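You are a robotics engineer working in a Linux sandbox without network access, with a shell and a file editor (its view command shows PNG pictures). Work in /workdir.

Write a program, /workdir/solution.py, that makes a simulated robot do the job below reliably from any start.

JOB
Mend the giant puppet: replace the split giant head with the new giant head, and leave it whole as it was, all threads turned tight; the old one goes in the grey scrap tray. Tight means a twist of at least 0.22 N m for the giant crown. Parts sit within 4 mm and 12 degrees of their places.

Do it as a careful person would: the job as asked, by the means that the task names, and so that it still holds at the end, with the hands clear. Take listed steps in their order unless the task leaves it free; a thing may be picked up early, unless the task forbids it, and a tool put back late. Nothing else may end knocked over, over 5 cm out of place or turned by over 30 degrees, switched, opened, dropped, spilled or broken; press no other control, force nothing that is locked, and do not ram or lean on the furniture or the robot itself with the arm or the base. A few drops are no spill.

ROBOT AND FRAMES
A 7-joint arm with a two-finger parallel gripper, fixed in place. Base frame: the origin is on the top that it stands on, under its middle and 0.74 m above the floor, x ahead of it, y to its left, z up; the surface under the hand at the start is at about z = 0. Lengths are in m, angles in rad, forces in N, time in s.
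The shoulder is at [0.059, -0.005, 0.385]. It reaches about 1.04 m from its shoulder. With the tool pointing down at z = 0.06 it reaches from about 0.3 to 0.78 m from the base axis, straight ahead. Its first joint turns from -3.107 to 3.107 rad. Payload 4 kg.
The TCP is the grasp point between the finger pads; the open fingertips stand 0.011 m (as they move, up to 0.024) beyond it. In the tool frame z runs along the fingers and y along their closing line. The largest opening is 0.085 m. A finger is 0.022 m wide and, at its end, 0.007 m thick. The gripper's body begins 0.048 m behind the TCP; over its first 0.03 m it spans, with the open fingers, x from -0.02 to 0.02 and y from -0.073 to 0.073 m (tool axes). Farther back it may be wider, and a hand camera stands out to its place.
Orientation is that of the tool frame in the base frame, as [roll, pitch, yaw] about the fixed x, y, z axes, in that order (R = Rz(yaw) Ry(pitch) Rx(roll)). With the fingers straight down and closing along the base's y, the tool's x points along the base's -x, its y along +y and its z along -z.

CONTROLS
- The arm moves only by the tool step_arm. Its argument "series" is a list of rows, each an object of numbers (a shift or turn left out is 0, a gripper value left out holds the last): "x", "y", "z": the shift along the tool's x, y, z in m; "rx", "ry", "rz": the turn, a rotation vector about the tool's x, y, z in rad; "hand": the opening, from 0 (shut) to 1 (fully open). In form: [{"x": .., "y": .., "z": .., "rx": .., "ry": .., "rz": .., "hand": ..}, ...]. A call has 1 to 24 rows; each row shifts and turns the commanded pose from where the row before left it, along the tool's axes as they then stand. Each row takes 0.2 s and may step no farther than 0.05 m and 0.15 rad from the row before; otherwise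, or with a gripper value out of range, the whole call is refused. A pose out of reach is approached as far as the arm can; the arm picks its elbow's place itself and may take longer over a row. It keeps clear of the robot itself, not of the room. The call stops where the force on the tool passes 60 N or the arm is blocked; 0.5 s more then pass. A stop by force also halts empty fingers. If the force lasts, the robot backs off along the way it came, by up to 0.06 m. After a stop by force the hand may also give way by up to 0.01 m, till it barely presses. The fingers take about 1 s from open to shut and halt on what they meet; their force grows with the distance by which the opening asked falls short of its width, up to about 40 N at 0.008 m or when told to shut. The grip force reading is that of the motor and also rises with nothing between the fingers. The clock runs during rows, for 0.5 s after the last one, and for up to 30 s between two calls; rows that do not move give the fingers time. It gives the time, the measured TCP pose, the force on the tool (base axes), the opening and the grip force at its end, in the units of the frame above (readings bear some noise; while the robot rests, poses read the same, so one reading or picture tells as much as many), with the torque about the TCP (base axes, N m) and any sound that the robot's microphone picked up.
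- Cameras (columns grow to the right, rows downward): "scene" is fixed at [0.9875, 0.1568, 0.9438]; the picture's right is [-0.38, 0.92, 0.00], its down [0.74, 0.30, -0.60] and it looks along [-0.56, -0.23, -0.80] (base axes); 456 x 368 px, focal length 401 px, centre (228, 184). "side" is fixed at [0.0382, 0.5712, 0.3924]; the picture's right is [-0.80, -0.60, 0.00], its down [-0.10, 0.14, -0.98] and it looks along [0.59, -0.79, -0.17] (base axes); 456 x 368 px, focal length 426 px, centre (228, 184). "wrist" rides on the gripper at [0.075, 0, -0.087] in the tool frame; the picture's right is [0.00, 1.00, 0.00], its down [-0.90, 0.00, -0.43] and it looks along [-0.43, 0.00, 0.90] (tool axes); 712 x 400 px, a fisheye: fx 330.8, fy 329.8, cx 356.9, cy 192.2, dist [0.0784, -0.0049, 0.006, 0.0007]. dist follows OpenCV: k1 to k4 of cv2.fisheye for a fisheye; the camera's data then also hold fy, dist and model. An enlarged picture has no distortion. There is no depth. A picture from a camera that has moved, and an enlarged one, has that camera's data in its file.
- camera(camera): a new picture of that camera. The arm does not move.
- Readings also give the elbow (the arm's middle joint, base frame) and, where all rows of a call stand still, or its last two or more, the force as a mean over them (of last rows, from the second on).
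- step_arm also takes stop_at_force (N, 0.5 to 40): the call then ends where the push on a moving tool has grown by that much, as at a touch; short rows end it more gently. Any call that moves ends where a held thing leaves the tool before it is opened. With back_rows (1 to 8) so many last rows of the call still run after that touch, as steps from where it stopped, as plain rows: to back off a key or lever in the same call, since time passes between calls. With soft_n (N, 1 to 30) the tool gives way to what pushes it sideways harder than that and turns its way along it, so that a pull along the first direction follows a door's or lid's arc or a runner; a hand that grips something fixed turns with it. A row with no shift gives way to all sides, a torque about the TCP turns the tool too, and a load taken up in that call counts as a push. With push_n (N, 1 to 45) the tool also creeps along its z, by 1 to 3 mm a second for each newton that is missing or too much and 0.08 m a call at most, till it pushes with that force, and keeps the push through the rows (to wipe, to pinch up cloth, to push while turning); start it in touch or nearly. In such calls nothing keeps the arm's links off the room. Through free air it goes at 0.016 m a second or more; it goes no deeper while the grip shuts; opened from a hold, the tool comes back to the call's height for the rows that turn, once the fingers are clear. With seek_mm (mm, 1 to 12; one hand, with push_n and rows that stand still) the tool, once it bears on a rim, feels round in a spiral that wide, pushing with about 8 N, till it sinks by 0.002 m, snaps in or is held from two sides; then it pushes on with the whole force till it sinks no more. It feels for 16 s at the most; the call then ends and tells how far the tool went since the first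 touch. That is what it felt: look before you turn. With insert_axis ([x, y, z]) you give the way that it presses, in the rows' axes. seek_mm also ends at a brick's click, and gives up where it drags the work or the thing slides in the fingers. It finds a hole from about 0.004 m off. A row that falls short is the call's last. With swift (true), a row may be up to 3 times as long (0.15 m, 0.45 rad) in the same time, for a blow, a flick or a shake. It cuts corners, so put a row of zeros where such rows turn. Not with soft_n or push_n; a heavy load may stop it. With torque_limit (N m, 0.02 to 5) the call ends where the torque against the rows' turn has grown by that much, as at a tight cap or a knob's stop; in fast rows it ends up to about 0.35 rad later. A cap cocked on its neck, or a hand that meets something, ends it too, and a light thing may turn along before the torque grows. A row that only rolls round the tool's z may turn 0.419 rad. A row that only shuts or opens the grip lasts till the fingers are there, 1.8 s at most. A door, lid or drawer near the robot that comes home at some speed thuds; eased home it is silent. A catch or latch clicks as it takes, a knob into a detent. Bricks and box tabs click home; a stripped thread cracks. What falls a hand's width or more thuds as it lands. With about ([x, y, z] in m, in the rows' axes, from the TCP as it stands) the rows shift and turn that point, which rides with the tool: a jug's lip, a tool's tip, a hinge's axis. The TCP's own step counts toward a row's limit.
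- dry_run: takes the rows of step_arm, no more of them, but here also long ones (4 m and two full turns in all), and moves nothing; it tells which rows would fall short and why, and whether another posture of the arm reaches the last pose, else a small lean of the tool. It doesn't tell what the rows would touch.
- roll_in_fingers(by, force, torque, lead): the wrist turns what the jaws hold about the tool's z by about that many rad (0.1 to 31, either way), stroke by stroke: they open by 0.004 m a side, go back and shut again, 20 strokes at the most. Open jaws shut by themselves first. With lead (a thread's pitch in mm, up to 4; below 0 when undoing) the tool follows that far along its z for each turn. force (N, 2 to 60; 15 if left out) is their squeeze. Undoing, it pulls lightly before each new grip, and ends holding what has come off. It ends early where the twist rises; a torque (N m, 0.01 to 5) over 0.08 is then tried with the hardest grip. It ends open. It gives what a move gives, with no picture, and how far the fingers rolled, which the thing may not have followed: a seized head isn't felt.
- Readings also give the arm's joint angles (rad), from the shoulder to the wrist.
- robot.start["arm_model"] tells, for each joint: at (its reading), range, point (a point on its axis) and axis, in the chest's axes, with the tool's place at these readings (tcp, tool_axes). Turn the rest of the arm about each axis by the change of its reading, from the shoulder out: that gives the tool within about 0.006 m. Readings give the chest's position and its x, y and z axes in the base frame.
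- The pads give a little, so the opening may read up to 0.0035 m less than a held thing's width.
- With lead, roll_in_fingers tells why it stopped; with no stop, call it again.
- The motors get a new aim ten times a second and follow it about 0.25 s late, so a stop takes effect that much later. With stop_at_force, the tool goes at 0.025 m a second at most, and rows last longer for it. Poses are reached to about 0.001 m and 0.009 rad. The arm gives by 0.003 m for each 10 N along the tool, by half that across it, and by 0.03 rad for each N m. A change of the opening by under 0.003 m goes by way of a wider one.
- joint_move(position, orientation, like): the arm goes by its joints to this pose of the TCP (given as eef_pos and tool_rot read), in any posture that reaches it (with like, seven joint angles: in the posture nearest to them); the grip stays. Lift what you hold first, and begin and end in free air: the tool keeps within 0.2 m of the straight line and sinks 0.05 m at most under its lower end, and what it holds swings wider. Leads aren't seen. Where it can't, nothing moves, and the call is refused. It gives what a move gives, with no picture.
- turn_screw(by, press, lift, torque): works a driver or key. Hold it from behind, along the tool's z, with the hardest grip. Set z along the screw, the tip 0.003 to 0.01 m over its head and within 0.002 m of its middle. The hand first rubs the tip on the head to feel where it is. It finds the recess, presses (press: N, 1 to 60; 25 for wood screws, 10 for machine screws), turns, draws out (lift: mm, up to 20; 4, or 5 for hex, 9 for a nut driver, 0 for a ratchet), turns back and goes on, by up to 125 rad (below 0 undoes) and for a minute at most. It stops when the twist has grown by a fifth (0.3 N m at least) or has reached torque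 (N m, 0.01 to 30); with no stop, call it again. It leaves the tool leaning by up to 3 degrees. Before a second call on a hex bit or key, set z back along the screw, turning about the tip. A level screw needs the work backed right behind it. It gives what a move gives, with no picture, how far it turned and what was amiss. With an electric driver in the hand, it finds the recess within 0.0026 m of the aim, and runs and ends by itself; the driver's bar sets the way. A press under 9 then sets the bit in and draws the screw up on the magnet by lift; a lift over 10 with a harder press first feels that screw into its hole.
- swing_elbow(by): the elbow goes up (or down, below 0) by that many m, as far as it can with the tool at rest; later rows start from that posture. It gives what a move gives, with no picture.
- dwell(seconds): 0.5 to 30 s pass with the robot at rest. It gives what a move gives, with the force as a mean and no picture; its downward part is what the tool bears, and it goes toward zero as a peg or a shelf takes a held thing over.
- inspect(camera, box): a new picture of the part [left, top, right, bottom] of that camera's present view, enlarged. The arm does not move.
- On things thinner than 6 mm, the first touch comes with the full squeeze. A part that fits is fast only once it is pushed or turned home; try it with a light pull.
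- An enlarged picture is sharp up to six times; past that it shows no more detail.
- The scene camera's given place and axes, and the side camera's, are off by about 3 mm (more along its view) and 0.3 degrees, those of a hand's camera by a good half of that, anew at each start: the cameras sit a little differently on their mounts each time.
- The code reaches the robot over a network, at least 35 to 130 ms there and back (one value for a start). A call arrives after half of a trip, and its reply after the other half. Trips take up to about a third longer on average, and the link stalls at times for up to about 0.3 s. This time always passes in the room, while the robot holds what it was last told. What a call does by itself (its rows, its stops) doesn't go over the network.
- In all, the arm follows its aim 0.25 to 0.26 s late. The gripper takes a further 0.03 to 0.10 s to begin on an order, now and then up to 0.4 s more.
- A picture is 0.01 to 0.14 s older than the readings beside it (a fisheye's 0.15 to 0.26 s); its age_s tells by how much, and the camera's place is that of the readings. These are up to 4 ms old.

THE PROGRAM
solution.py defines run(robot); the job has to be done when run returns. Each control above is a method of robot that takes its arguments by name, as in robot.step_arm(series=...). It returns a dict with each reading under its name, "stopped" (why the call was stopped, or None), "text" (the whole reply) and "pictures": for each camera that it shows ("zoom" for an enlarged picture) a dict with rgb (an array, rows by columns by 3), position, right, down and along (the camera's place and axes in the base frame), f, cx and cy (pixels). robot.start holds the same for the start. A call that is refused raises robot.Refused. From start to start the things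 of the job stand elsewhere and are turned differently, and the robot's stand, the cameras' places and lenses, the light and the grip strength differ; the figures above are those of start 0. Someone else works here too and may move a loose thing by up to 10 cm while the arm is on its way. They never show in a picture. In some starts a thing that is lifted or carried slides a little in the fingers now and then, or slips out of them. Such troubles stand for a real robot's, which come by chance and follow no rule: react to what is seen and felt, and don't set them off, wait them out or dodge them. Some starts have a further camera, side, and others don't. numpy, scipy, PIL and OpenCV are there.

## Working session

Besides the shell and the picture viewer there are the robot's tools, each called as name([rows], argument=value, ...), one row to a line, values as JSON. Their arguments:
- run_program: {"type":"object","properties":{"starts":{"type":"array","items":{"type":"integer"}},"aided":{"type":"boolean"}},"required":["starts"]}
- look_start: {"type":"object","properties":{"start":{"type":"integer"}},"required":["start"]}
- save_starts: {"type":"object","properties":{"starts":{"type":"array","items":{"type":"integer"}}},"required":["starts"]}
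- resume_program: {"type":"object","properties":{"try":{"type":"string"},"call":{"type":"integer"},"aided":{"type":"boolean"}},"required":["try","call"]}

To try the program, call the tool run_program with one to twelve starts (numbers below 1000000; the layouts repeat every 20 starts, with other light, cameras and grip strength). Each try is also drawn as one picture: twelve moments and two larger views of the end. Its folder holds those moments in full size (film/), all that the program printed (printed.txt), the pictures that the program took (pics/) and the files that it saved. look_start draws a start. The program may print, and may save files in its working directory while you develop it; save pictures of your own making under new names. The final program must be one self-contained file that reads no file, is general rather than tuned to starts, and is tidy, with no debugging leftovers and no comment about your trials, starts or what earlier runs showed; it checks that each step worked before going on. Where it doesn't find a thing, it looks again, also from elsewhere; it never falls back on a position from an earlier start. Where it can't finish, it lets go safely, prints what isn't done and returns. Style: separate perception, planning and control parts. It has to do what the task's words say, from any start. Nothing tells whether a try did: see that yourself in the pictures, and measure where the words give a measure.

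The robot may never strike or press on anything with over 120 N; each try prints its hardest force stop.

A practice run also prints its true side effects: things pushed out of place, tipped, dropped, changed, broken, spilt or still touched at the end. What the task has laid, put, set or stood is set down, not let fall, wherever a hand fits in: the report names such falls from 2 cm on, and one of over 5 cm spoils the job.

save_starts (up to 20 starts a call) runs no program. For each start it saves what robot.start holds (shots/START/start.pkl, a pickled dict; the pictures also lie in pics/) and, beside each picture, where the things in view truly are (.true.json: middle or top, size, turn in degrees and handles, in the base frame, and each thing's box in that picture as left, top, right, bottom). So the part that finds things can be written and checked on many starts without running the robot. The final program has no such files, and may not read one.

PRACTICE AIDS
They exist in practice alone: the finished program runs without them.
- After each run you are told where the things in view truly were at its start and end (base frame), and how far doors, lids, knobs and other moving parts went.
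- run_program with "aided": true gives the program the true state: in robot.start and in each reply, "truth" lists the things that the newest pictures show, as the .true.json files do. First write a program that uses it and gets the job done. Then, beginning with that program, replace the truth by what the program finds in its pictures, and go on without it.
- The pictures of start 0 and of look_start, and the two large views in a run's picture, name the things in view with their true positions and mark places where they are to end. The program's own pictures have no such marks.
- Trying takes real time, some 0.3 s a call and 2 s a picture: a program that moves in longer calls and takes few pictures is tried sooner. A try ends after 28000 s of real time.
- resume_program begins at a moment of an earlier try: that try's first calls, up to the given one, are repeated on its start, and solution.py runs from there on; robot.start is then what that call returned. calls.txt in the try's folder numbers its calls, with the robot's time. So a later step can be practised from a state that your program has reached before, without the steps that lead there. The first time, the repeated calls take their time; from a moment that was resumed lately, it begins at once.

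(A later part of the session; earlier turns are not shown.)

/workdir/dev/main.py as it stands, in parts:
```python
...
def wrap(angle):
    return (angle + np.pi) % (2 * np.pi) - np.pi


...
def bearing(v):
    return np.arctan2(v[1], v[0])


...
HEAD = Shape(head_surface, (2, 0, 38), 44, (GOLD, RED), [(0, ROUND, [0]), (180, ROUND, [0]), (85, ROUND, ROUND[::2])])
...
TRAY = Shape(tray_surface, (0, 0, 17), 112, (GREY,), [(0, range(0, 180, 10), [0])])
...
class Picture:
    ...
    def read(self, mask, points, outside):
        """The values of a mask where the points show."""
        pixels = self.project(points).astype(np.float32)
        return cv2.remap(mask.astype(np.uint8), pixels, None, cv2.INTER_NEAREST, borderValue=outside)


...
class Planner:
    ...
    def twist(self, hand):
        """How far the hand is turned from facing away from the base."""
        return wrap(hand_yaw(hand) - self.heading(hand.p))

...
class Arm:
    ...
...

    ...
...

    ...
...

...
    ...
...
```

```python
                grip = thing.pose.inverse() * hand
                ends = [(extra, target, target * grip) for extra, target in targets]
                options += [(cost + extra + self.strain(end), hand, target, end)
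                            for extra, target, end in ends if np.pi - end.tilt < max_lean]
        refusals = {}
        for cost, hand, target, end in sorted(options, key=lambda option: option[0]):
            if cost == np.inf or sum(refusals.values()) > 40:
                break
            if refusals.get(hand, 0) < 3 and self.is_clear(end, thing.shape, reliefs[0]):
                route = self.sweep(self.arm.aim, hand.backed(HOVER), 9) + self.sweep(hand, end.raised(0.02), 10)
                if self.arm.can_follow(route + [end, end.backed(HOVER)]):
                    return hand, target
                refusals[hand] = refusals.get(hand, 0) + 1
        return None, None

    def table_places(self, thing, near):
        """Poses on free parts of the table as (cost, pose): standing if possible, else handy for that."""
        room = self.ground.room(self.others(thing))[::8, ::8].ravel()
        spots = self.ground.places[::8, ::8].reshape(-1, 3)
        radius = norm((spots - self.arm.shoulder)[:, :2])
        costs = 4 * norm((spots - near)[:, :2]) + 30 * np.maximum(0.1 - room, 0)
        usable = np.flatnonzero((room > 0.06) & (radius > 0.33) & (radius < 0.64))
        chosen = []
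        for k in usable[np.argsort(costs[usable])]:
            if all(norm(spots[k] - spots[other]) > 0.05 for other in chosen):
                chosen.append(k)
        tilt = thing.pose.tilt
        tilts = [(0, 0)]
        if not standing(thing.pose):
            tilts += [(1, 0.2), (2, 0.4)] if thing.shape is CROWN else []
            tilts += [(12, tilt if tilt < np.pi - 0.35 else 1.5)]
        places = []
        for extra, angle in tilts:
            R = tipped(thing.pose.R, angle)
            for k in chosen[:20]:
                for yaw in np.arange(12) * np.pi / 6:
                    pose = thing.shape.resting(turn(yaw * UP) @ R, spots[k], 0)
                    awry = abs(wrap(bearing(pose.R[:, 2]) - self.heading(spots[k]))) + 10 * abs(radius[k] - 0.42)
                    places.append((costs[k] + extra + (0 if angle < 1 else awry), pose))
        return places

    def tray_places(self, thing, tray):
        """Poses in the tray as (cost, pose), the way up that the thing is now."""
        relief = self.ground.relief(self.others(thing), 0.005)
        R, places = tipped(thing.pose.R, 0) if standing(thing.pose) else thing.pose.R, []
        for x in (0, -0.025, 0.025):
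            for y in (0, -0.018, 0.018):
                for yaw in np.arange(24) * np.pi / 12:
                    pose = thing.shape.resting(turn(yaw * UP) @ R, tray.pose([x, y, 0]), TRAY_FLOOR)
                    if self.ground.clearance(relief, pose(thing.shape.points)) > -0.002:
                        places.append((30 * np.hypot(x, y), pose))
        return places

    def sweep(self, start, goal, count):
        """Poses from start to goal on a curve about the base that never winds the wrist up."""
        ends, shoulder = (start, goal), self.arm.shoulder
        heading, twist = self.heading(start.p), [self.twist(end) for end in ends]
        swing = wrap(self.heading(goal.p) - heading)
        polar = np.array([np.r_[norm((end.p - shoulder)[:2]), end.p[2], angle, rotvec(hand_pose(end.p, hand_yaw(end)).R.T @ end.R)]
                          for end, angle in zip(ends, twist)])
        poses = []
        for t in np.linspace(0, 1, count):
            radius, z, angle, *lean = polar[0] + t * (polar[1] - polar[0])
            p = np.r_[(shoulder + radius * level(heading + t * swing))[:2], z]
            poses.append(hand_pose(p, heading + t * swing + angle) * Pose(np.zeros(3), turn(lean)))
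        return poses

    def path(self, goal, load=None, hold=None):
        """A way to the goal over everything on the table. A load is kept low, lest it fall far."""
        start = self.arm.aim
        points = hand_points(round(self.arm.width / MM))
        if load:
            points = np.vstack([points, hold(load.shape.points[::3])])
        relief = self.ground.relief(self.others(load), 0.03)
        length = norm((goal.p - start.p)[:2]) + 0.15 * abs(self.twist(goal) - self.twist(start)) + 0.15 * abs(goal.tilt - start.tilt)
        poses = self.sweep(start, goal, int(length / 0.017) + 2)
        z = np.array([pose.p[2] for pose in poses])
        least = z + 0.018 - [self.ground.clearance(relief, pose(points)) for pose in poses]
        wanted = np.maximum(least, z.min() if load else np.maximum(z, 0.14))
        wanted[[0, -1]] = np.maximum(least, z)[[0, -1]]
        along = np.linspace(0, length, len(poses))
        wanted = (wanted - 2 * abs(along[:, None] - along)).max(1)
        return [pose.raised(rise) for pose, rise in zip(poses, wanted - z)] + [goal]


# ======================================================================================
# Control
# ======================================================================================

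class Arm:
    """Moves in base-frame poses. The arm's rows add up from its last order, so that aim is kept track of."""

    FULL = 0.085

    def __init__(self, robot):
        self.robot, self.reading = robot, robot.start
        self.shoulder = np.add(robot.start['chest position'], robot.start['arm_model']['point'][1])
        self.aim, self.loaded = self.pose, False

    @property
    def pose(self):
        return Pose(self.reading['eef_pos'], Rotation.from_euler('xyz', self.reading['tool_rot']).as_matrix())

    @property
    def width(self):
        return self.reading['width']

    @property
    def twist(self):
        """The torque about the vertical, positive against a clockwise turn."""
        return self.reading['ft_torque'][2]

    @staticmethod
    def row(step):
        return dict(zip(('x', 'y', 'z', 'rx', 'ry', 'rz'), map(float, np.r_[step.p, rotvec(step.R)])))

    def send(self, rows, **options):
        self.reading = self.robot.step_arm(series=rows, **options)
        if self.loaded and self.width < 0.012:
            self.aim, self.loaded = self.pose, False
            raise Mishap('it slipped out of the fingers')

    def follow(self, poses, step=0.03, roll=0.13, **options):
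        """Goes through poses in rows of at most step (m) and roll (rad). False if a stop that was asked for came."""
        poses = list(poses)
        for _ in range(20):
            rows = []
            while poses and len(rows) < 24:
                whole = self.aim.inverse() * poses[0]
                spin = rotvec(whole.R)
                limit = roll if norm(spin[:2]) < 1e-6 else min(roll, 0.13)
                count = max(1, np.ceil(max(norm(whole.p) / step, norm(spin) / limit) - 1e-6))
                part = Pose(whole.p / count, turn(spin / count))
                rows.append(self.row(part))
                self.aim = self.aim * part
                if count == 1:
                    poses.pop(0)
            self.send(rows, **options)
            stopped = self.reading['stopped']
            if stopped or 'out of reach' in self.reading['text'] or options.keys() & {'soft_n', 'push_n'}:
                self.aim = self.pose
            elif not poses:
                error = self.aim.inverse() * self.pose
                self.aim = self.aim * Pose(0.3 * error.p, turn(0.3 * rotvec(error.R)))
            if stopped and not options:
                raise Mishap(f'the arm was stopped: {stopped}')
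            if stopped or not poses:
                return not stopped
        raise Mishap('the arm makes no headway')

    def move(self, goal, step=0.02, **options):
        return self.follow([goal], step, **options)

    def settle(self, goal, **options):
        """Brings the hand as exactly as it goes to a goal close by."""
        for _ in range(4):
            error = goal.inverse() * self.pose
            if norm(error.p) < 0.0005 and norm(rotvec(error.R)) < 0.012:
                break
            if not self.move(goal, 0.004, **options):
                return False
        return True

    def screw(self, angle, axis, roll, **options):
        """Turns about the upright line through axis (counterclockwise above 0), rising as the thread does."""
        start, count = self.aim, int(np.ceil(abs(angle) / roll - 1e-6))
        return self.follow([start.turned(a * UP, axis).raised(PITCH * a / (2 * np.pi))
                            for a in np.linspace(0, angle, count + 1)[1:]], roll=roll * 1.01, **options)

    def spin(self, angle):
        """Rolls quickly about the tool's own axis."""
        self.follow([self.aim * Pose(np.zeros(3), turn(angle * UP))], roll=0.4)

    def jump(self, goal):
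        """Goes to a goal high up by the joints, into the posture with the elbow up and the wrist unwound."""
        self.reading = self.robot.joint_move(position=goal.p.tolist(), like=[float(hand_yaw(goal)), 0.1, 0, 1.5, 0, 1.1, 0],
                                             orientation=Rotation.from_matrix(goal.R).as_euler('xyz').tolist())
        self.aim = self.pose

    def can_follow(self, poses):
        rows = [self.row(a.inverse() * b) for a, b in zip([self.aim] + poses, poses)]
        try:
            return 'fall short' not in self.robot.dry_run(series=rows)['text']
        except self.robot.Refused:
            return False

    def rest(self, rows=1, **options):
        self.send([{}] * rows, **options)
        if options:
            self.aim = self.pose

    def open(self, width=FULL):
        self.loaded = False
        self.send([{'hand': width / self.FULL}])

    def shut(self):
        self.send([{'hand': 0}])
        self.loaded = self.width > 0.02
        if not self.loaded:
            raise Mishap('the fingers shut on nothing')


# ======================================================================================
# The job
# ======================================================================================

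GOOD = 0.55                 # the least quality of a match that is believed
STROKE = 2.4                # rad that the wrist turns the crown in one grip
TIGHT, ENOUGH = 0.36, 0.27  # N m: the twist aimed for, and the least that is accepted

# Where to look over the table from: heading off the puppet's, radius of the TCP, lean.
VANTAGES = [(0, 0.50, 0.42), (0.15, 0.36, 0.15), (0.6, 0.42, 0.42), (-0.4, 0.40, 0.42), (0.1, 0.62, 0.65), (1.1, 0.38, 0.3)]


class Mender:
    def __init__(self, robot):
        self.robot, self.arm, self.ground = robot, Arm(robot), Ground()
        self.camera = Camera(robot, self.arm)
        self.things = [Thing('puppet', BODY), Thing('tray', TRAY), Thing('split head', HEAD),
                       Thing('new head', HEAD), Thing('crown', CROWN)]
        self.body, self.tray, self.old, self.new, self.crown = self.things
        self.planner = Planner(self.arm, self.ground, self.things)
        self.held = self.hold = None    # the thing in the fingers and its pose in the tool frame
        self.lost = set()               # parts that left the fingers and may have stayed on the post

    # ---- knowing where things are ----

    def seat(self, height):
        return self.body.pose.raised(height)

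    def on_post(self, thing):
        return bool(thing.pose) and norm((thing.pose.p - self.body.pose.p)[:2]) < 0.012 and thing.pose.p[2] > 0.09

    def in_tray(self, place):
        return bool(self.tray.pose) and (abs(self.tray.pose.inverse()(place)[:2]) < (0.072, 0.057)).all()

    def floor(self, place):
        """The height of what a part at this place would rest on."""
        if self.body.pose and (abs(self.body.pose.inverse()(place)[:2]) < (0.052, 0.062)).all():
            return PLATE_TOP
        return TRAY_FLOOR if self.in_tray(place) else 0.0

    def figure(self):
        """The points of the puppet above its plate, with whatever sits on its post."""
        points = np.vstack([thing.points for thing in self.things if thing is self.body or self.on_post(thing)])
        return points[points[:, 2] > PLATE_TOP + 0.001]

    def look(self, thing=None):
        """A shot, enlarged on a thing if one is given."""
        covers = []
        if self.held and thing is not self.held:
            covers.append((self.arm.pose * self.hold)(self.held.shape.points))
        if self.body.pose and not (thing and (thing in (self.body, self.held) or self.on_post(thing))):
            covers.append(self.figure())
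        if thing is None:
            return self.camera.shoot(covers)
        return self.camera.shoot(covers, thing.centre, thing.shape.radius + 0.012)

    def note_ground(self, shot):
        known = [thing.points for thing in self.things if thing.pose and thing is not self.body and not self.on_post(thing)]
        self.ground.update(shot, known + [self.body.points[self.body.points[:, 2] < PLATE_TOP + 0.001]])

    def pick_out(self, shot, thing):
        """Finds a loose thing in a shot, the places nearest to where it was first. True if it is there."""
        rivals = [other.centre for other in self.planner.others(thing) if other.shape in (HEAD, CROWN)]
        places = patches(shot, thing.shape)
        if thing.pose:
            places = [thing.centre] + sorted((p for p in places if 0.01 < norm((p - thing.centre)[:2]) < 0.16),
                                             key=lambda p: norm(p - thing.centre))
        for place in places:
            if self.ground.height[self.ground.cells(place)] > 0.2 and thing.shape is not TRAY and not self.in_tray(place):
                continue
            if thing.shape is TRAY or all(norm(place - rival) > 0.025 for rival in rivals):
                match = search(shot, thing.shape, place, 0.0 if thing.shape is TRAY else self.floor(place))
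                if match.quality > GOOD and match.alone > 0.6 and (
                        thing.shape is TRAY or all(norm(match.pose(thing.shape.centre) - rival) > 0.03 for rival in rivals)):
                    thing.pose = match.pose
                    return True
        return False

    def observe(self, thing):
        """Looks closely at a thing from where the hand is. True if it is seen."""
        shot = self.look(thing)
        if self.on_post(thing):
            match = track(shot, thing.shape, thing.pose, FREE)
        elif self.pick_out(shot, thing):
            match = track(shot, thing.shape, thing.pose, STANDING if thing.pose.tilt < 0.05 else LYING)
            self.note_ground(shot)
        else:
            return False
        if match.quality > GOOD:
            thing.pose = match.pose
        return match.quality > GOOD

    def vantage(self, heading, offset, radius, lean):
        p = self.arm.shoulder + radius * level(heading + offset)
        return hand_pose(np.r_[p[:2], 0.48], heading + offset, lean)

    def overview(self, *wanted):
        """Looks over the table, from as many sides as it takes to see the wanted things."""
        missing = list(wanted)
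        for sweep in range(2):
            for vantage in VANTAGES:
                self.travel(self.vantage(self.planner.heading(self.body.pose.p), *vantage))
                shot = self.look()
                for thing in self.things[1:]:
                    if (thing.pose and not self.on_post(thing)) or (thing in missing and not thing.pose):
                        if self.pick_out(shot, thing) and thing in missing:
                            missing.remove(thing)
                self.note_ground(shot)
                if not missing:
                    return
            for thing in missing:
                thing.pose = None
        raise Impossible(f'the {missing[0].name} is nowhere to be seen')

    def look_on_post(self, thing):
        """Looks whether a part sits or hangs on the post, and notes its pose if it does."""
        self.travel(hand_pose(self.body.pose.p + (0.32 if thing.shape is HEAD else 0.29) * UP, self.planner.heading(self.body.pose.p)))
        heights = (HEAD_SEAT, POST_TOP - 0.003) if thing.shape is HEAD else (THREAD_START,)
        thing.pose = self.seat(heights[0])
        shot, rests = self.look(thing), [R for R in thing.shape.rests if R[2, 2] > 0.99]
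        guesses = [search(shot, thing.shape, self.body.pose.p, height, rests).pose for height in heights]
        matches = [track(shot, thing.shape, guess, FREE) for guess in guesses if guess]
        best = max(matches, key=lambda match: match.quality, default=None)
        thing.pose = best.pose if best and best.quality > GOOD + 0.05 else None
        if not self.on_post(thing):
            thing.pose = None
        return bool(thing.pose)

    def check_hold(self):
        """Sees how the held part sits in the fingers now."""
        thing = self.held
        thing.pose = self.arm.pose * self.hold
        shot = self.look(thing)
        guess = self.arm.pose * self.hold
        best = track(shot, thing.shape, guess, FREE)
        if best.quality < 0.75 or norm(best.pose(thing.shape.centre) - guess(thing.shape.centre)) > 0.002:
            others = [best.pose] + [guess.turned(0.2 * sign * axis, self.arm.pose.p) for axis in self.arm.pose.R.T for sign in (-1, 1)]
            rough = max((track(shot, thing.shape, other, FREE, fine=False) for other in others), key=lambda match: match.quality)
            best = max(best, track(shot, thing.shape, rough.pose, FREE), key=lambda match: match.quality)
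        if best.quality < GOOD:
            raise Mishap(f'the {thing.name} is not to be made out in the fingers')
        if thing.shape is CROWN:    # it is round, so its turn about its own axis is left as it was
            axes = guess.R[:, 2], best.pose.R[:, 2]
            best.pose.R = turn(np.cross(*axes) / np.sinc(np.arccos(min(np.dot(*axes), 1)) / np.pi)) @ guess.R
        thing.pose, self.hold = best.pose, self.arm.pose.inverse() * best.pose

    # ---- handling things ----

    def travel(self, goal):
        self.arm.follow(self.planner.path(goal, self.held, self.hold), 0.02 if self.held else 0.03)
        if norm(self.arm.pose.p - goal.p) > 0.015:
            raise Mishap('the arm did not get there')

    def carry(self, target):
        self.travel(target * self.hold.inverse())

    def align(self, target):
        """Brings the held part exactly to a pose close by. False if it touches something on the way."""
        for _ in range(3):
            self.check_hold()
            error = target.inverse() * self.held.pose
            if norm(error.p) < 0.0007 and norm(rotvec(error.R)) < 0.02:
                break
            if not self.arm.settle(target * self.hold.inverse(), stop_at_force=5):
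                return False
        return True

    def take(self, thing):
        self.arm.shut()
        self.held, self.hold = thing, self.arm.pose.inverse() * thing.pose

    def let_go(self):
        thing, self.held = self.held, None
        thing.pose = self.arm.pose * self.hold
        self.arm.open(OPENING[thing.shape])
        self.arm.move(self.arm.aim.backed(HOVER), 0.01)

    def grasp(self, thing, targets, max_lean=np.inf):
        """Takes a part so that it can go to one of targets(); returns that one, or None if no grip allows it."""
        self.arm.open(OPENING[thing.shape])
        close = False
        for _ in range(8):
            hands = [(cost + 0.3 * close * norm(rotvec(hand.R.T @ self.arm.aim.R)), hand)
                     for cost, hand in grips(thing, self.planner.heading(thing.centre))]
            hand, target = self.planner.choose(thing, targets(), hands, max_lean)
            if not hand:
                return None
            hover, before = hand.backed(HOVER), thing.centre
            if close and norm(hover.p - self.arm.aim.p) < 0.008 and norm(rotvec(hover.R.T @ self.arm.aim.R)) < 0.15:
                self.arm.move(hover)
                self.arm.move(hand.backed(0.045), 0.01)
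                if self.arm.move(hand, 0.005, stop_at_force=6) and self.arm.settle(hand, stop_at_force=6):
                    match = track(self.look(thing), thing.shape, thing.pose, FREE)
                    if match.quality > GOOD and norm(match.pose(thing.shape.centre) - before) < 0.004:
                        self.take(thing)
                        return target
                self.arm.move(hover, 0.01)
            else:
                self.travel(hover)
            if self.observe(thing):
                close = norm(thing.centre - before) < 0.003
            elif not (self.on_post(thing) and self.look_on_post(thing)):
                close = False
                self.overview(thing)
        raise Mishap(f'the {thing.name} could not be gripped')

    def lift(self):
        """Takes the held part straight up, off the post if it is on it."""
        self.held.pose = self.arm.pose * self.hold
        if self.on_post(self.held):
            for _ in range(4):
                rise = STUD_TOP + 0.006 - (self.arm.pose * self.hold).p[2]
                if rise < 0.002 or self.arm.move(self.arm.aim.raised(rise), 0.005, stop_at_force=15, soft_n=3):
                    break
            else:
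                raise Mishap(f'the {self.held.name} sticks on the post')
        else:
            self.arm.move(self.arm.aim.raised(0.012), 0.004)
        self.check_hold()

    def lower(self, target):
        """Sets the held part down from just above its place and lets go."""
        self.check_hold()
        hand = target * self.hold.inverse()
        sag = min(hand(hand_points(round(self.arm.width / MM)))[:, 2].min() - self.floor(target.p), 0)
        self.arm.move(hand.raised(0.012 - sag), 0.005, stop_at_force=6)
        self.arm.move(hand.raised(-0.005), 0.002, stop_at_force=4)
        if self.arm.pose.p[2] - hand.p[2] > 0.007 - sag:
            raise Mishap(f'something is under the {self.held.name}')
        self.let_go()

    def set_aside(self):
        """Puts the held part on a free part of the table."""
        thing = self.held
        thing.pose = self.arm.pose * self.hold
        _, target = self.planner.choose(thing, self.planner.table_places(thing, self.body.pose.p), [(0, self.arm.pose)])
        if not target:
            raise Impossible(f'there is no room for the {thing.name}')
        self.carry(target.raised(0.02))
        self.lower(target)

    def fetch(self, thing, targets, max_lean=np.inf, upright=True):
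        """Lifts a part, ready for one of targets(). One that has fallen or is hemmed in is first put right."""
        for _ in range(5):
            target = (standing(thing.pose) or not upright) and self.grasp(thing, targets, max_lean)
            if target:
                self.lift()
                return target
            target = self.grasp(thing, lambda: self.planner.table_places(thing, thing.centre))
            if not target:
                raise Impossible(f'the {thing.name} lies where the hand cannot get at it')
            self.lift()
            self.carry(target.raised(0.02))
            self.lower(target)
            if not self.observe(thing):
                self.overview(thing)
        raise Impossible(f'the {thing.name} could not be put right')

    def grip_crown(self, foot, twist):
        """Grips the crown on its stud afresh, with the wrist turned by twist."""
        axis = self.body.pose.p
        hand = hand_pose(axis + (foot + CROWN_GRIP) * UP, self.planner.heading(axis) + twist)
        self.arm.loaded, self.held = False, None
        self.arm.open(0.062)
        self.arm.spin(self.planner.twist(self.arm.aim) - twist)
        if not (self.arm.move(hand, 0.005, stop_at_force=8) and self.arm.settle(hand)):
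            raise Mishap('the fingers met something beside the crown')
        self.crown.pose = self.seat(foot)
        self.take(self.crown)

    def unscrew(self):
        """Turns the crown back stroke by stroke till it follows a light pull."""
        foot = np.clip(self.crown.pose.p[2], CROWN_SEAT, THREAD_START)
        for _ in range(24):
            self.grip_crown(foot, -STROKE / 2)
            self.arm.follow([self.arm.aim.raised(PITCH * STROKE / (2 * np.pi)) * Pose(np.zeros(3), turn(-STROKE * UP))], roll=0.35)
            foot = min(foot + PITCH * STROKE / (2 * np.pi), THREAD_START)
            start = self.arm.aim
            if self.arm.move(start.raised(0.006), 0.001, stop_at_force=4):
                self.check_hold()
                if self.crown.pose.p[2] > THREAD_START + 0.003:
                    return
            self.arm.move(start, 0.002)
        self.let_go()
        raise Impossible('the crown does not come loose')

    def slide_down_post(self):
        """Threads the held head over the stud and slides it down the square post."""
        self.carry(self.seat(STUD_TOP + 0.012))
        for twist in (0, 0, 0.05, -0.05, 0.1, -0.1):
            def at(height):
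                return self.seat(height).turned(twist * UP, self.body.pose.p)
            if (self.arm.pose * self.hold).p[2] > POST_TOP + 0.008:
                self.align(at(STUD_TOP + 0.004))
                self.arm.move(at(POST_TOP + 0.003) * self.hold.inverse(), 0.003, stop_at_force=5)
            if POST_TOP - 0.008 < (self.arm.pose * self.hold).p[2] <= POST_TOP + 0.008:
                self.align(at(POST_TOP + 0.003))
            for _ in range(2):
                drop = (self.arm.pose * self.hold).p[2] - HEAD_SEAT
                if drop > 0.0015:
                    self.arm.move(self.arm.aim.raised(-drop - 0.004), 0.003, stop_at_force=8, soft_n=2)
            self.check_hold()
            if self.held.pose.p[2] < HEAD_SEAT + 0.002:
                return
            self.arm.move(self.arm.aim.raised(0.005), 0.002, stop_at_force=15, soft_n=3)
        raise Mishap('the new head does not go down the post')

    def set_on_stud(self):
        """Lowers the held crown over the stud till it rests on the thread."""
        axis = self.body.pose.p
        upright = Pose(axis, tipped((self.arm.pose * self.hold).R, 0))
        spin = self.planner.heading(axis) + STROKE / 2 - hand_yaw(upright * self.hold.inverse())
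        upright = upright.turned(spin * UP, axis)
        self.carry(upright.raised(STUD_TOP + 0.012))
        for attempt in range(4):
            self.align(upright.raised(STUD_TOP + 0.003))
            self.arm.move(upright.raised(CROWN_SEAT - 0.002) * self.hold.inverse(), 0.002, stop_at_force=3)
            if attempt and (self.arm.pose * self.hold).p[2] > THREAD_START + 0.003:
                self.arm.rest(4, push_n=6, seek_mm=3)
            self.arm.rest(4, push_n=4)
            self.check_hold()
            if self.crown.pose.p[2] < THREAD_START + 0.0025:
                return
            self.arm.move(self.arm.aim.raised(0.006), 0.002)
        raise Mishap('the crown does not go onto the stud')

    def screw_down(self):
        """Turns the crown on stroke by stroke till the twist rises; returns the height of its foot by the turns made."""
        foot = THREAD_START
        for stroke in range(20):
            if stroke or not self.held:
                self.grip_crown(foot, STROKE / 2)
            before = hand_yaw(self.arm.pose)
            push = {'push_n': 4} if stroke < 3 or foot <= CROWN_SEAT else {}
            free = self.arm.screw(-STROKE, self.body.pose.p, 0.1, torque_limit=0.15, **push)
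            foot = max(foot - PITCH * abs(wrap(before - hand_yaw(self.arm.pose))) / (2 * np.pi), CROWN_SEAT)
            if not free:
                return foot
        raise Mishap('the thread of the crown does not take')

    def tighten(self):
        """Turns on in small steps till the twist is there; returns the most that was felt."""
        most = 0.0
        for twist in (0.9, 0.7, 1.1):
            self.grip_crown(CROWN_SEAT, twist)
            rest, felt = self.arm.twist, [0.0]
            while len(felt) < 40 and sorted(felt)[-2:][0] < TIGHT:
                self.arm.screw(-0.02, self.body.pose.p, 0.1)
                felt.append(self.arm.twist - rest)
            most = max(most, sorted(felt)[-2])
            if most > ENOUGH:
                break
        return most

    # ---- the steps ----

    def find_puppet(self):
        """Finds the puppet, measures its axis and the camera's offset on the crown, and finds the rest."""
        scene = self.robot.start['pictures']['scene']
        ahead = self.planner.heading(scene['position'] - scene['along'] * scene['position'][2] / scene['along'][2])
        for vantage in VANTAGES + [(-0.9, 0.36, 0.42), (1.7, 0.36, 0.42)]:
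            self.arm.jump(self.vantage(ahead, *vantage))
            shot = self.camera.shoot()
            matches = [search(shot, PUPPET, place, 0.0) for place in patches(shot, PUPPET)]
            best = max(matches, key=lambda match: match.quality * match.alone, default=None)
            if best and best.quality > 0.4 and best.alone > 0.7:
                break
        else:
            raise Impossible('the puppet is nowhere to be seen')
        self.body.pose = best.pose
        self.old.pose, self.crown.pose = self.seat(HEAD_SEAT), self.seat(CROWN_SEAT)
        self.overview(self.tray, self.new)
        axis, sightings = self.body.pose.p, []
        for twist in (1.2, 0, -1.2):
            self.travel(hand_pose(axis + 0.275 * UP, self.planner.heading(axis) + twist))
            shot = self.look(self.crown)
            match = track(shot, CROWN, self.crown.pose, SHIFTED)
            if match.quality < GOOD:
                raise Mishap('the crown is not to be made out on the puppet')
            sightings.append((self.arm.pose, match.pose.p))
            shot.hidden |= shot.wide.silhouette(self.figure(), 0.01)
            self.note_ground(shot)
        axis = self.camera.calibrate(sightings, CROWN_SEAT) * (1, 1, 0)
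        self.travel(hand_pose(axis + 0.33 * UP, self.planner.heading(axis) - STROKE / 2))
        plate = track(self.look(self.body), PUPPET, Pose(axis, self.body.pose.R), STANDING).pose
        self.body.pose = Pose(axis, turn(bearing(plate.R[:, 0]) * UP))
        self.old.pose, self.crown.pose = self.seat(HEAD_SEAT), self.seat(CROWN_SEAT)

    def take_off_crown(self):
        if self.on_post(self.crown):
            self.travel(hand_pose(self.body.pose.p + 0.27 * UP, self.planner.heading(self.body.pose.p) - STROKE / 2))
            self.unscrew()
            self.lift()
            self.set_aside()
        if not self.look_on_post(self.old):
            raise Mishap('the top of the split head is not in view')
        quarters = round(wrap(bearing(self.old.pose.R[:, 0]) - bearing(self.body.pose.R[:, 0])) / (np.pi / 2))
        self.facing = turn(quarters * np.pi / 2 * UP)

    def scrap_old_head(self):
        if self.on_post(self.crown):
            raise Impossible('the crown is in the way')
        self.overview(self.tray, *([] if self.on_post(self.old) else [self.old]))
        target = self.fetch(self.old, lambda: self.planner.tray_places(self.old, self.tray), upright=False)
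        for _ in range(4):
            self.carry(target.raised(0.05))
            before = self.tray.pose
            if not self.observe(self.tray):
                raise Mishap('the tray is not where it was')
            if norm(self.tray.pose.p - before.p) < 0.006:
                break
            self.old.pose = self.arm.pose * self.hold
            _, target = self.planner.choose(self.old, self.planner.tray_places(self.old, self.tray), [(0, self.arm.pose)])
            if not target:
                raise Mishap('the tray is out of reach with this grip')
        self.lower(target)
        if not (self.observe(self.old) and self.in_tray(self.old.centre)):
            raise Mishap('the split head is not to be seen in the tray')

    def is_seated(self, head):
        error = (self.seat(HEAD_SEAT) * Pose(np.zeros(3), self.facing)).inverse() * head.pose
        return self.on_post(head) and abs(error.p[2]) < 0.003 and norm(rotvec(error.R)) < 0.14

    def mount_new_head(self):
        if self.on_post(self.old):
            raise Impossible('the split head is in the way')
        self.body.pose, self.facing = self.body.pose * Pose(np.zeros(3), self.facing), np.eye(3)
        if not (self.new.pose and self.is_seated(self.new)):
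            if not self.on_post(self.new):
                self.overview(self.new)
            self.fetch(self.new, lambda: [(0, self.seat(HEAD_SEAT))], max_lean=0.5)
            self.slide_down_post()
            self.let_go()
            if not (self.observe(self.new) and self.is_seated(self.new)):
                raise Mishap('the new head is not down on its seat')

    def screw_on_crown(self):
        if not (self.new.pose and self.is_seated(self.new)):
            raise Impossible('the new head is not on')
        axis = self.body.pose.p
        if self.on_post(self.crown):
            self.travel(hand_pose(axis + 0.27 * UP, self.planner.heading(axis) - STROKE / 2))
            self.unscrew()
            self.lift()
        else:
            self.overview(self.crown)
            self.fetch(self.crown, lambda: [(0, self.seat(THREAD_START).turned(a * UP, axis)) for a in range(6)], max_lean=0.1)
        self.set_on_stud()
        self.screw_down()
        twist = self.tighten()
        self.let_go()
        if not (self.observe(self.crown) and self.crown.pose.p[2] < CROWN_SEAT + 0.002):
            raise Mishap('the crown went tight before it was down')
        if twist < ENOUGH:
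            raise Impossible(f'the fingers got only {twist:.2f} N m onto the crown')
        print(f'The crown is tight at {twist:.2f} N m.')

    # ---- running them ----

    def recover(self):
        """Gets the hand empty and clear, and finds the part that it had."""
        thing = self.held
        if thing and self.arm.loaded:
            thing.pose = self.arm.pose * self.hold
            if self.on_post(thing) and thing.pose.p[2] < STUD_TOP - 0.008:
                self.let_go()
            else:
                self.arm.move(self.arm.aim.raised(0.02), 0.005, stop_at_force=15)
                self.set_aside()
                return
        else:
            self.held = None
            self.arm.rest(12)
            self.arm.open(OPENING[HEAD])
            self.arm.move(self.arm.aim.backed(0.04).raised(0.02), 0.01, stop_at_force=15)
        if thing:
            near_post = norm((self.arm.pose.p - self.body.pose.p)[:2]) < 0.2
            thing.pose = None
            if not (near_post and self.look_on_post(thing)):
                self.overview(thing)

    def attempt(self, step):
        """Runs a step till it has worked; returns why it didn't, or None."""
        reason, muddled = None, False
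        for _ in range(7):
            try:
                if muddled:
                    self.recover()
                step()
                return None
            except (Mishap, self.robot.Refused) as mishap:
                reason, muddled = str(mishap), True
                print(f'Trying again: {reason}.')
            except Impossible as obstacle:
                return str(obstacle)
        return reason

    def withdraw(self):
        """Leaves the hand empty and high."""
        try:
            if self.held:
                self.recover()
            if self.body.pose:
                self.travel(self.vantage(self.planner.heading(self.body.pose.p), *VANTAGES[0]))
        except (Mishap, Impossible, self.robot.Refused) as trouble:
            print(f'While withdrawing: {trouble}.')
            if self.arm.loaded:
                self.arm.move(self.arm.aim.raised(-0.3), 0.005, stop_at_force=5)
                self.let_go()

    def mend(self):
        steps = [('finding the puppet', self.find_puppet, True), ('taking the crown off', self.take_off_crown, True),
                 ('putting the split head in the tray', self.scrap_old_head, False),
                 ('mounting the new head', self.mount_new_head, False), ('screwing the crown on', self.screw_on_crown, False)]
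        undone = []
        for name, step, needed in steps:
            reason = 'an earlier step failed' if any(blocking for _, blocking in undone) else self.attempt(step)
            if reason:
                undone.append((f'{name} ({reason})', needed))
                self.withdraw()
        self.withdraw()
        print('Not done: ' + '; '.join(text for text, _ in undone) + '.' if undone else 'The puppet is mended.')


def run(robot):
    Mender(robot).mend()
```

```text
New file created successfully at /workdir/dev/main.py
```

```bash
cd /workdir/dev; cat > hooks.py <<'E'


# ---------------- dev hooks ----------------
import time as _t, pickle as _pk, traceback as _tb, builtins as _b, random as _rnd
_LOG = open('log.txt', 'w')
def log(*a): _b.print(*a, file=_LOG, flush=True)
def print(*a): _b.print(*a); log('PRINT', *a)
_T, _DATA, _S = {}, [], dict(n=0, depth=0, clock=0)
np.set_printoptions(precision=1, suppress=True, linewidth=200)
_NAMES = {'split head': 'split giant head', 'new head': 'new giant head', 'crown': 'giant crown', 'tray': 'grey scrap tray top'}
class _Spy:
    def __init__(s, r): s.r = r; s.start = r.start; s.Refused = r.Refused; s.note(r.start)
    def note(s, o):
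        for t in o.get('truth', []): _T[t['name'] + (' top' if 'top' in t else '')] = t
        _S['clock'] = o.get('clock', _S['clock'])
    def __getattr__(s, name):
        def f(**kw):
            o = getattr(s.r, name)(**kw); _S['n'] += 1; s.note(o)
            if name in ('camera', 'inspect'):
                m = _S['m']; pic = list(o['pictures'].values())[0]
                if name == 'camera': _DATA.append(dict(n=_S['n'], pic=pic, zoom=None, p=m.arm.pose.p, R=m.arm.pose.R, width=m.arm.width, truth=dict(_T), offset=m.camera.offset, tag='', things={t.name: (t.pose.p, t.pose.R) for t in m.things if t.pose}))
                else: _DATA[-1]['zoom'] = pic
            elif name == 'dry_run':
                if 'short' in o['text']: log('  ' * _S['depth'], '  dry', o['text'][:110])
            else:
                extra = [l for l in o['text'].split('\n') if not l.startswith(('chest', 'elbow', 'clock', 'eef_pos', 'tool_rot', 'wrist_f', 'ft_t', 'width', 'gripper_f', 'joint', 'mean f', 'truth'))]
                extra = [l for l in extra if not (_S.get('quiet') and l.startswith('stopped: the push'))]
                if extra: log('  ' * _S['depth'], ' #%d' % _S['n'], o['eef_pos'], 'F', o['wrist_force'], 'T', o['ft_torque'][2], 'w', o['width'], ' | '.join(extra)[:150])
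                _S['elbow'] = min(_S.get('elbow', 9), o['elbow'][2])
            return o
        return f
def _err(th):
    t = _T.get(_NAMES.get(th.name))
    if not th.pose: return 'pose None'
    s = '%s tilt %.0f' % (th.pose.p * 1000, np.degrees(th.pose.tilt))
    if not t: return s
    if th.shape is TRAY: return s + ' err %s' % ((th.pose.p[:2] - t['top'][:2]) * 1000)
    c = th.pose((0.0042, 0, 0.036) if th.shape is HEAD else (0, 0, 0.024))
    return s + ' err %s truetilt %s' % ((c - t['centre']) * 1000, t['tilt']) + (' dyaw %.0f' % np.degrees(wrap(bearing(th.pose.R[:, 0]) - np.radians(t['yaw'] - 90))) if th.shape is HEAD and t['tilt'] < 20 else '')
def _wrap(cls, name, enter=True):
    f = getattr(cls, name)
    def g(self, *a, **k):
        ths = [x for x in a if isinstance(x, Thing)] or ([self.held] if getattr(self, 'held', None) else [])
        lab = name + '(' + ','.join(t.name for t in ths) + ')'; t0 = _t.process_time()
        if enter: log('  ' * _S['depth'], '>', lab, '#%d t=%.0f' % (_S['n'], _S['clock']))
        _S['depth'] += 1; q = _S.get('quiet'); _S['quiet'] = q or name == 'unscrew'
        try: r = f(self, *a, **k)
        finally: _S['depth'] -= 1; _S['quiet'] = q
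        if _DATA and not _DATA[-1]['tag']: _DATA[-1]['tag'] = lab
        if name == 'choose': r2 = r[0] and 'twist %.2f lean %.2f -> %s tilt %.2f' % (self.twist(r[0]), np.pi - r[0].tilt, r[1].p * 1000, r[1].tilt)
        else: r2 = r if isinstance(r, (bool, float, np.bool_)) else ''
        if not enter or ths or r2 != '': log('  ' * _S['depth'], '<' if enter else '-', lab, r2, *[_err(t) for t in ths], 'q %.2f %.2f' % _S.get('q', (0, 0)) if name in ('observe', 'check_hold', 'pick_out', 'look_on_post') else '', 'cpu %.1f' % (_t.process_time() - t0))
        return r
    setattr(cls, name, g)
for _n in 'find_puppet take_off_crown scrap_old_head mount_new_head screw_on_crown recover overview grasp lift lower set_aside unscrew slide_down_post set_on_stud screw_down tighten'.split(): _wrap(Mender, _n)
for _n in 'observe check_hold pick_out look_on_post'.split(): _wrap(Mender, _n, False)
_wrap(Planner, 'choose', False)
_judge = judge
def judge(*a):
    m = _judge(*a); _S['q'] = (m.quality, m.alone); return m
#DROPS
def run(robot):
    m = _S['m'] = Mender(_Spy(robot))
    try: m.mend()
    except Exception: log(_tb.format_exc()); raise
    finally:
        log('END clock', _S['clock'], 'calls', _S['n'], 'cpu', _t.process_time(), 'min elbow', _S.get('elbow'), 'offset', m.camera.offset * 1000)
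        _pk.dump(_DATA, open('data.pkl', 'wb')); np.save('ground.npy', m.ground.height)
E
cat > mk.sh <<'E'
cd /workdir/dev
case "$1" in
 clean) cp main.py ../solution.py;;
 drop) python - <<P
h=open('hooks.py').read().replace('#DROPS',open('drophook.py').read())
open('../solution.py','w').write(open('main.py').read()+h)
P
 ;;
 *) cat main.py hooks.py > ../solution.py;;
esac
python -m py_compile ../solution.py && rm -rf ../__pycache__
E
sh mk.sh
```

```text
(no output)
```

run_program(starts=[0,3], aided=true)

```text
start 0: the program ran to its end; ended at 352 s after 260 calls; force stops 0; side effects: none; picture: runs/014_start0/film.png
truly, at the start (base frame, m): new giant head middle [0.43, 0.019, 0.036], turned -143.0 degrees; giant crown middle [0.493, -0.147, 0.208], turned 171.0 degrees; split giant head middle [0.494, -0.143, 0.148], turned 171.0 degrees; grey scrap tray top [0.744, -0.198, 0.004], turned 171.0 degrees
truly, at the end (base frame, m): new giant head middle [0.494, -0.143, 0.148], turned 170.0 degrees; giant crown middle [0.62, -0.021, 0.024], turned -176.0 degrees; split giant head middle [0.746, -0.198, 0.04], turned -99.0 degrees; grey scrap tray top [0.744, -0.198, 0.004], turned 171.0 degrees
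Not done: screwing the crown on (the crown lies where the hand cannot get at it).

start 3: the program ran to its end; ended at 354 s after 250 calls; force stops 0; side effects: none; picture: runs/014_start3/film.png
truly, at the start (base frame, m): new giant head middle [0.136, -0.23, 0.036], turned -153.0 degrees; giant crown middle [0.145, -0.452, 0.208], turned 126.0 degrees; split giant head middle [0.148, -0.45, 0.148], turned 126.0 degrees; grey scrap tray top [0.259, -0.682, 0.004], turned 131.0 degrees; giant leaflet middle [-0.074, -0.609, 0.133], turned 126.0 degrees
truly, at the end (base frame, m): new giant head middle [0.148, -0.45, 0.148], turned 125.0 degrees; giant crown middle [0.26, -0.34, 0.024], turned 137.0 degrees; split giant head middle [0.259, -0.681, 0.04], turned -160.0 degrees; grey scrap tray top [0.259, -0.682, 0.004], turned 131.0 degrees
Not done: screwing the crown on (the crown lies where the hand cannot get at it).
```

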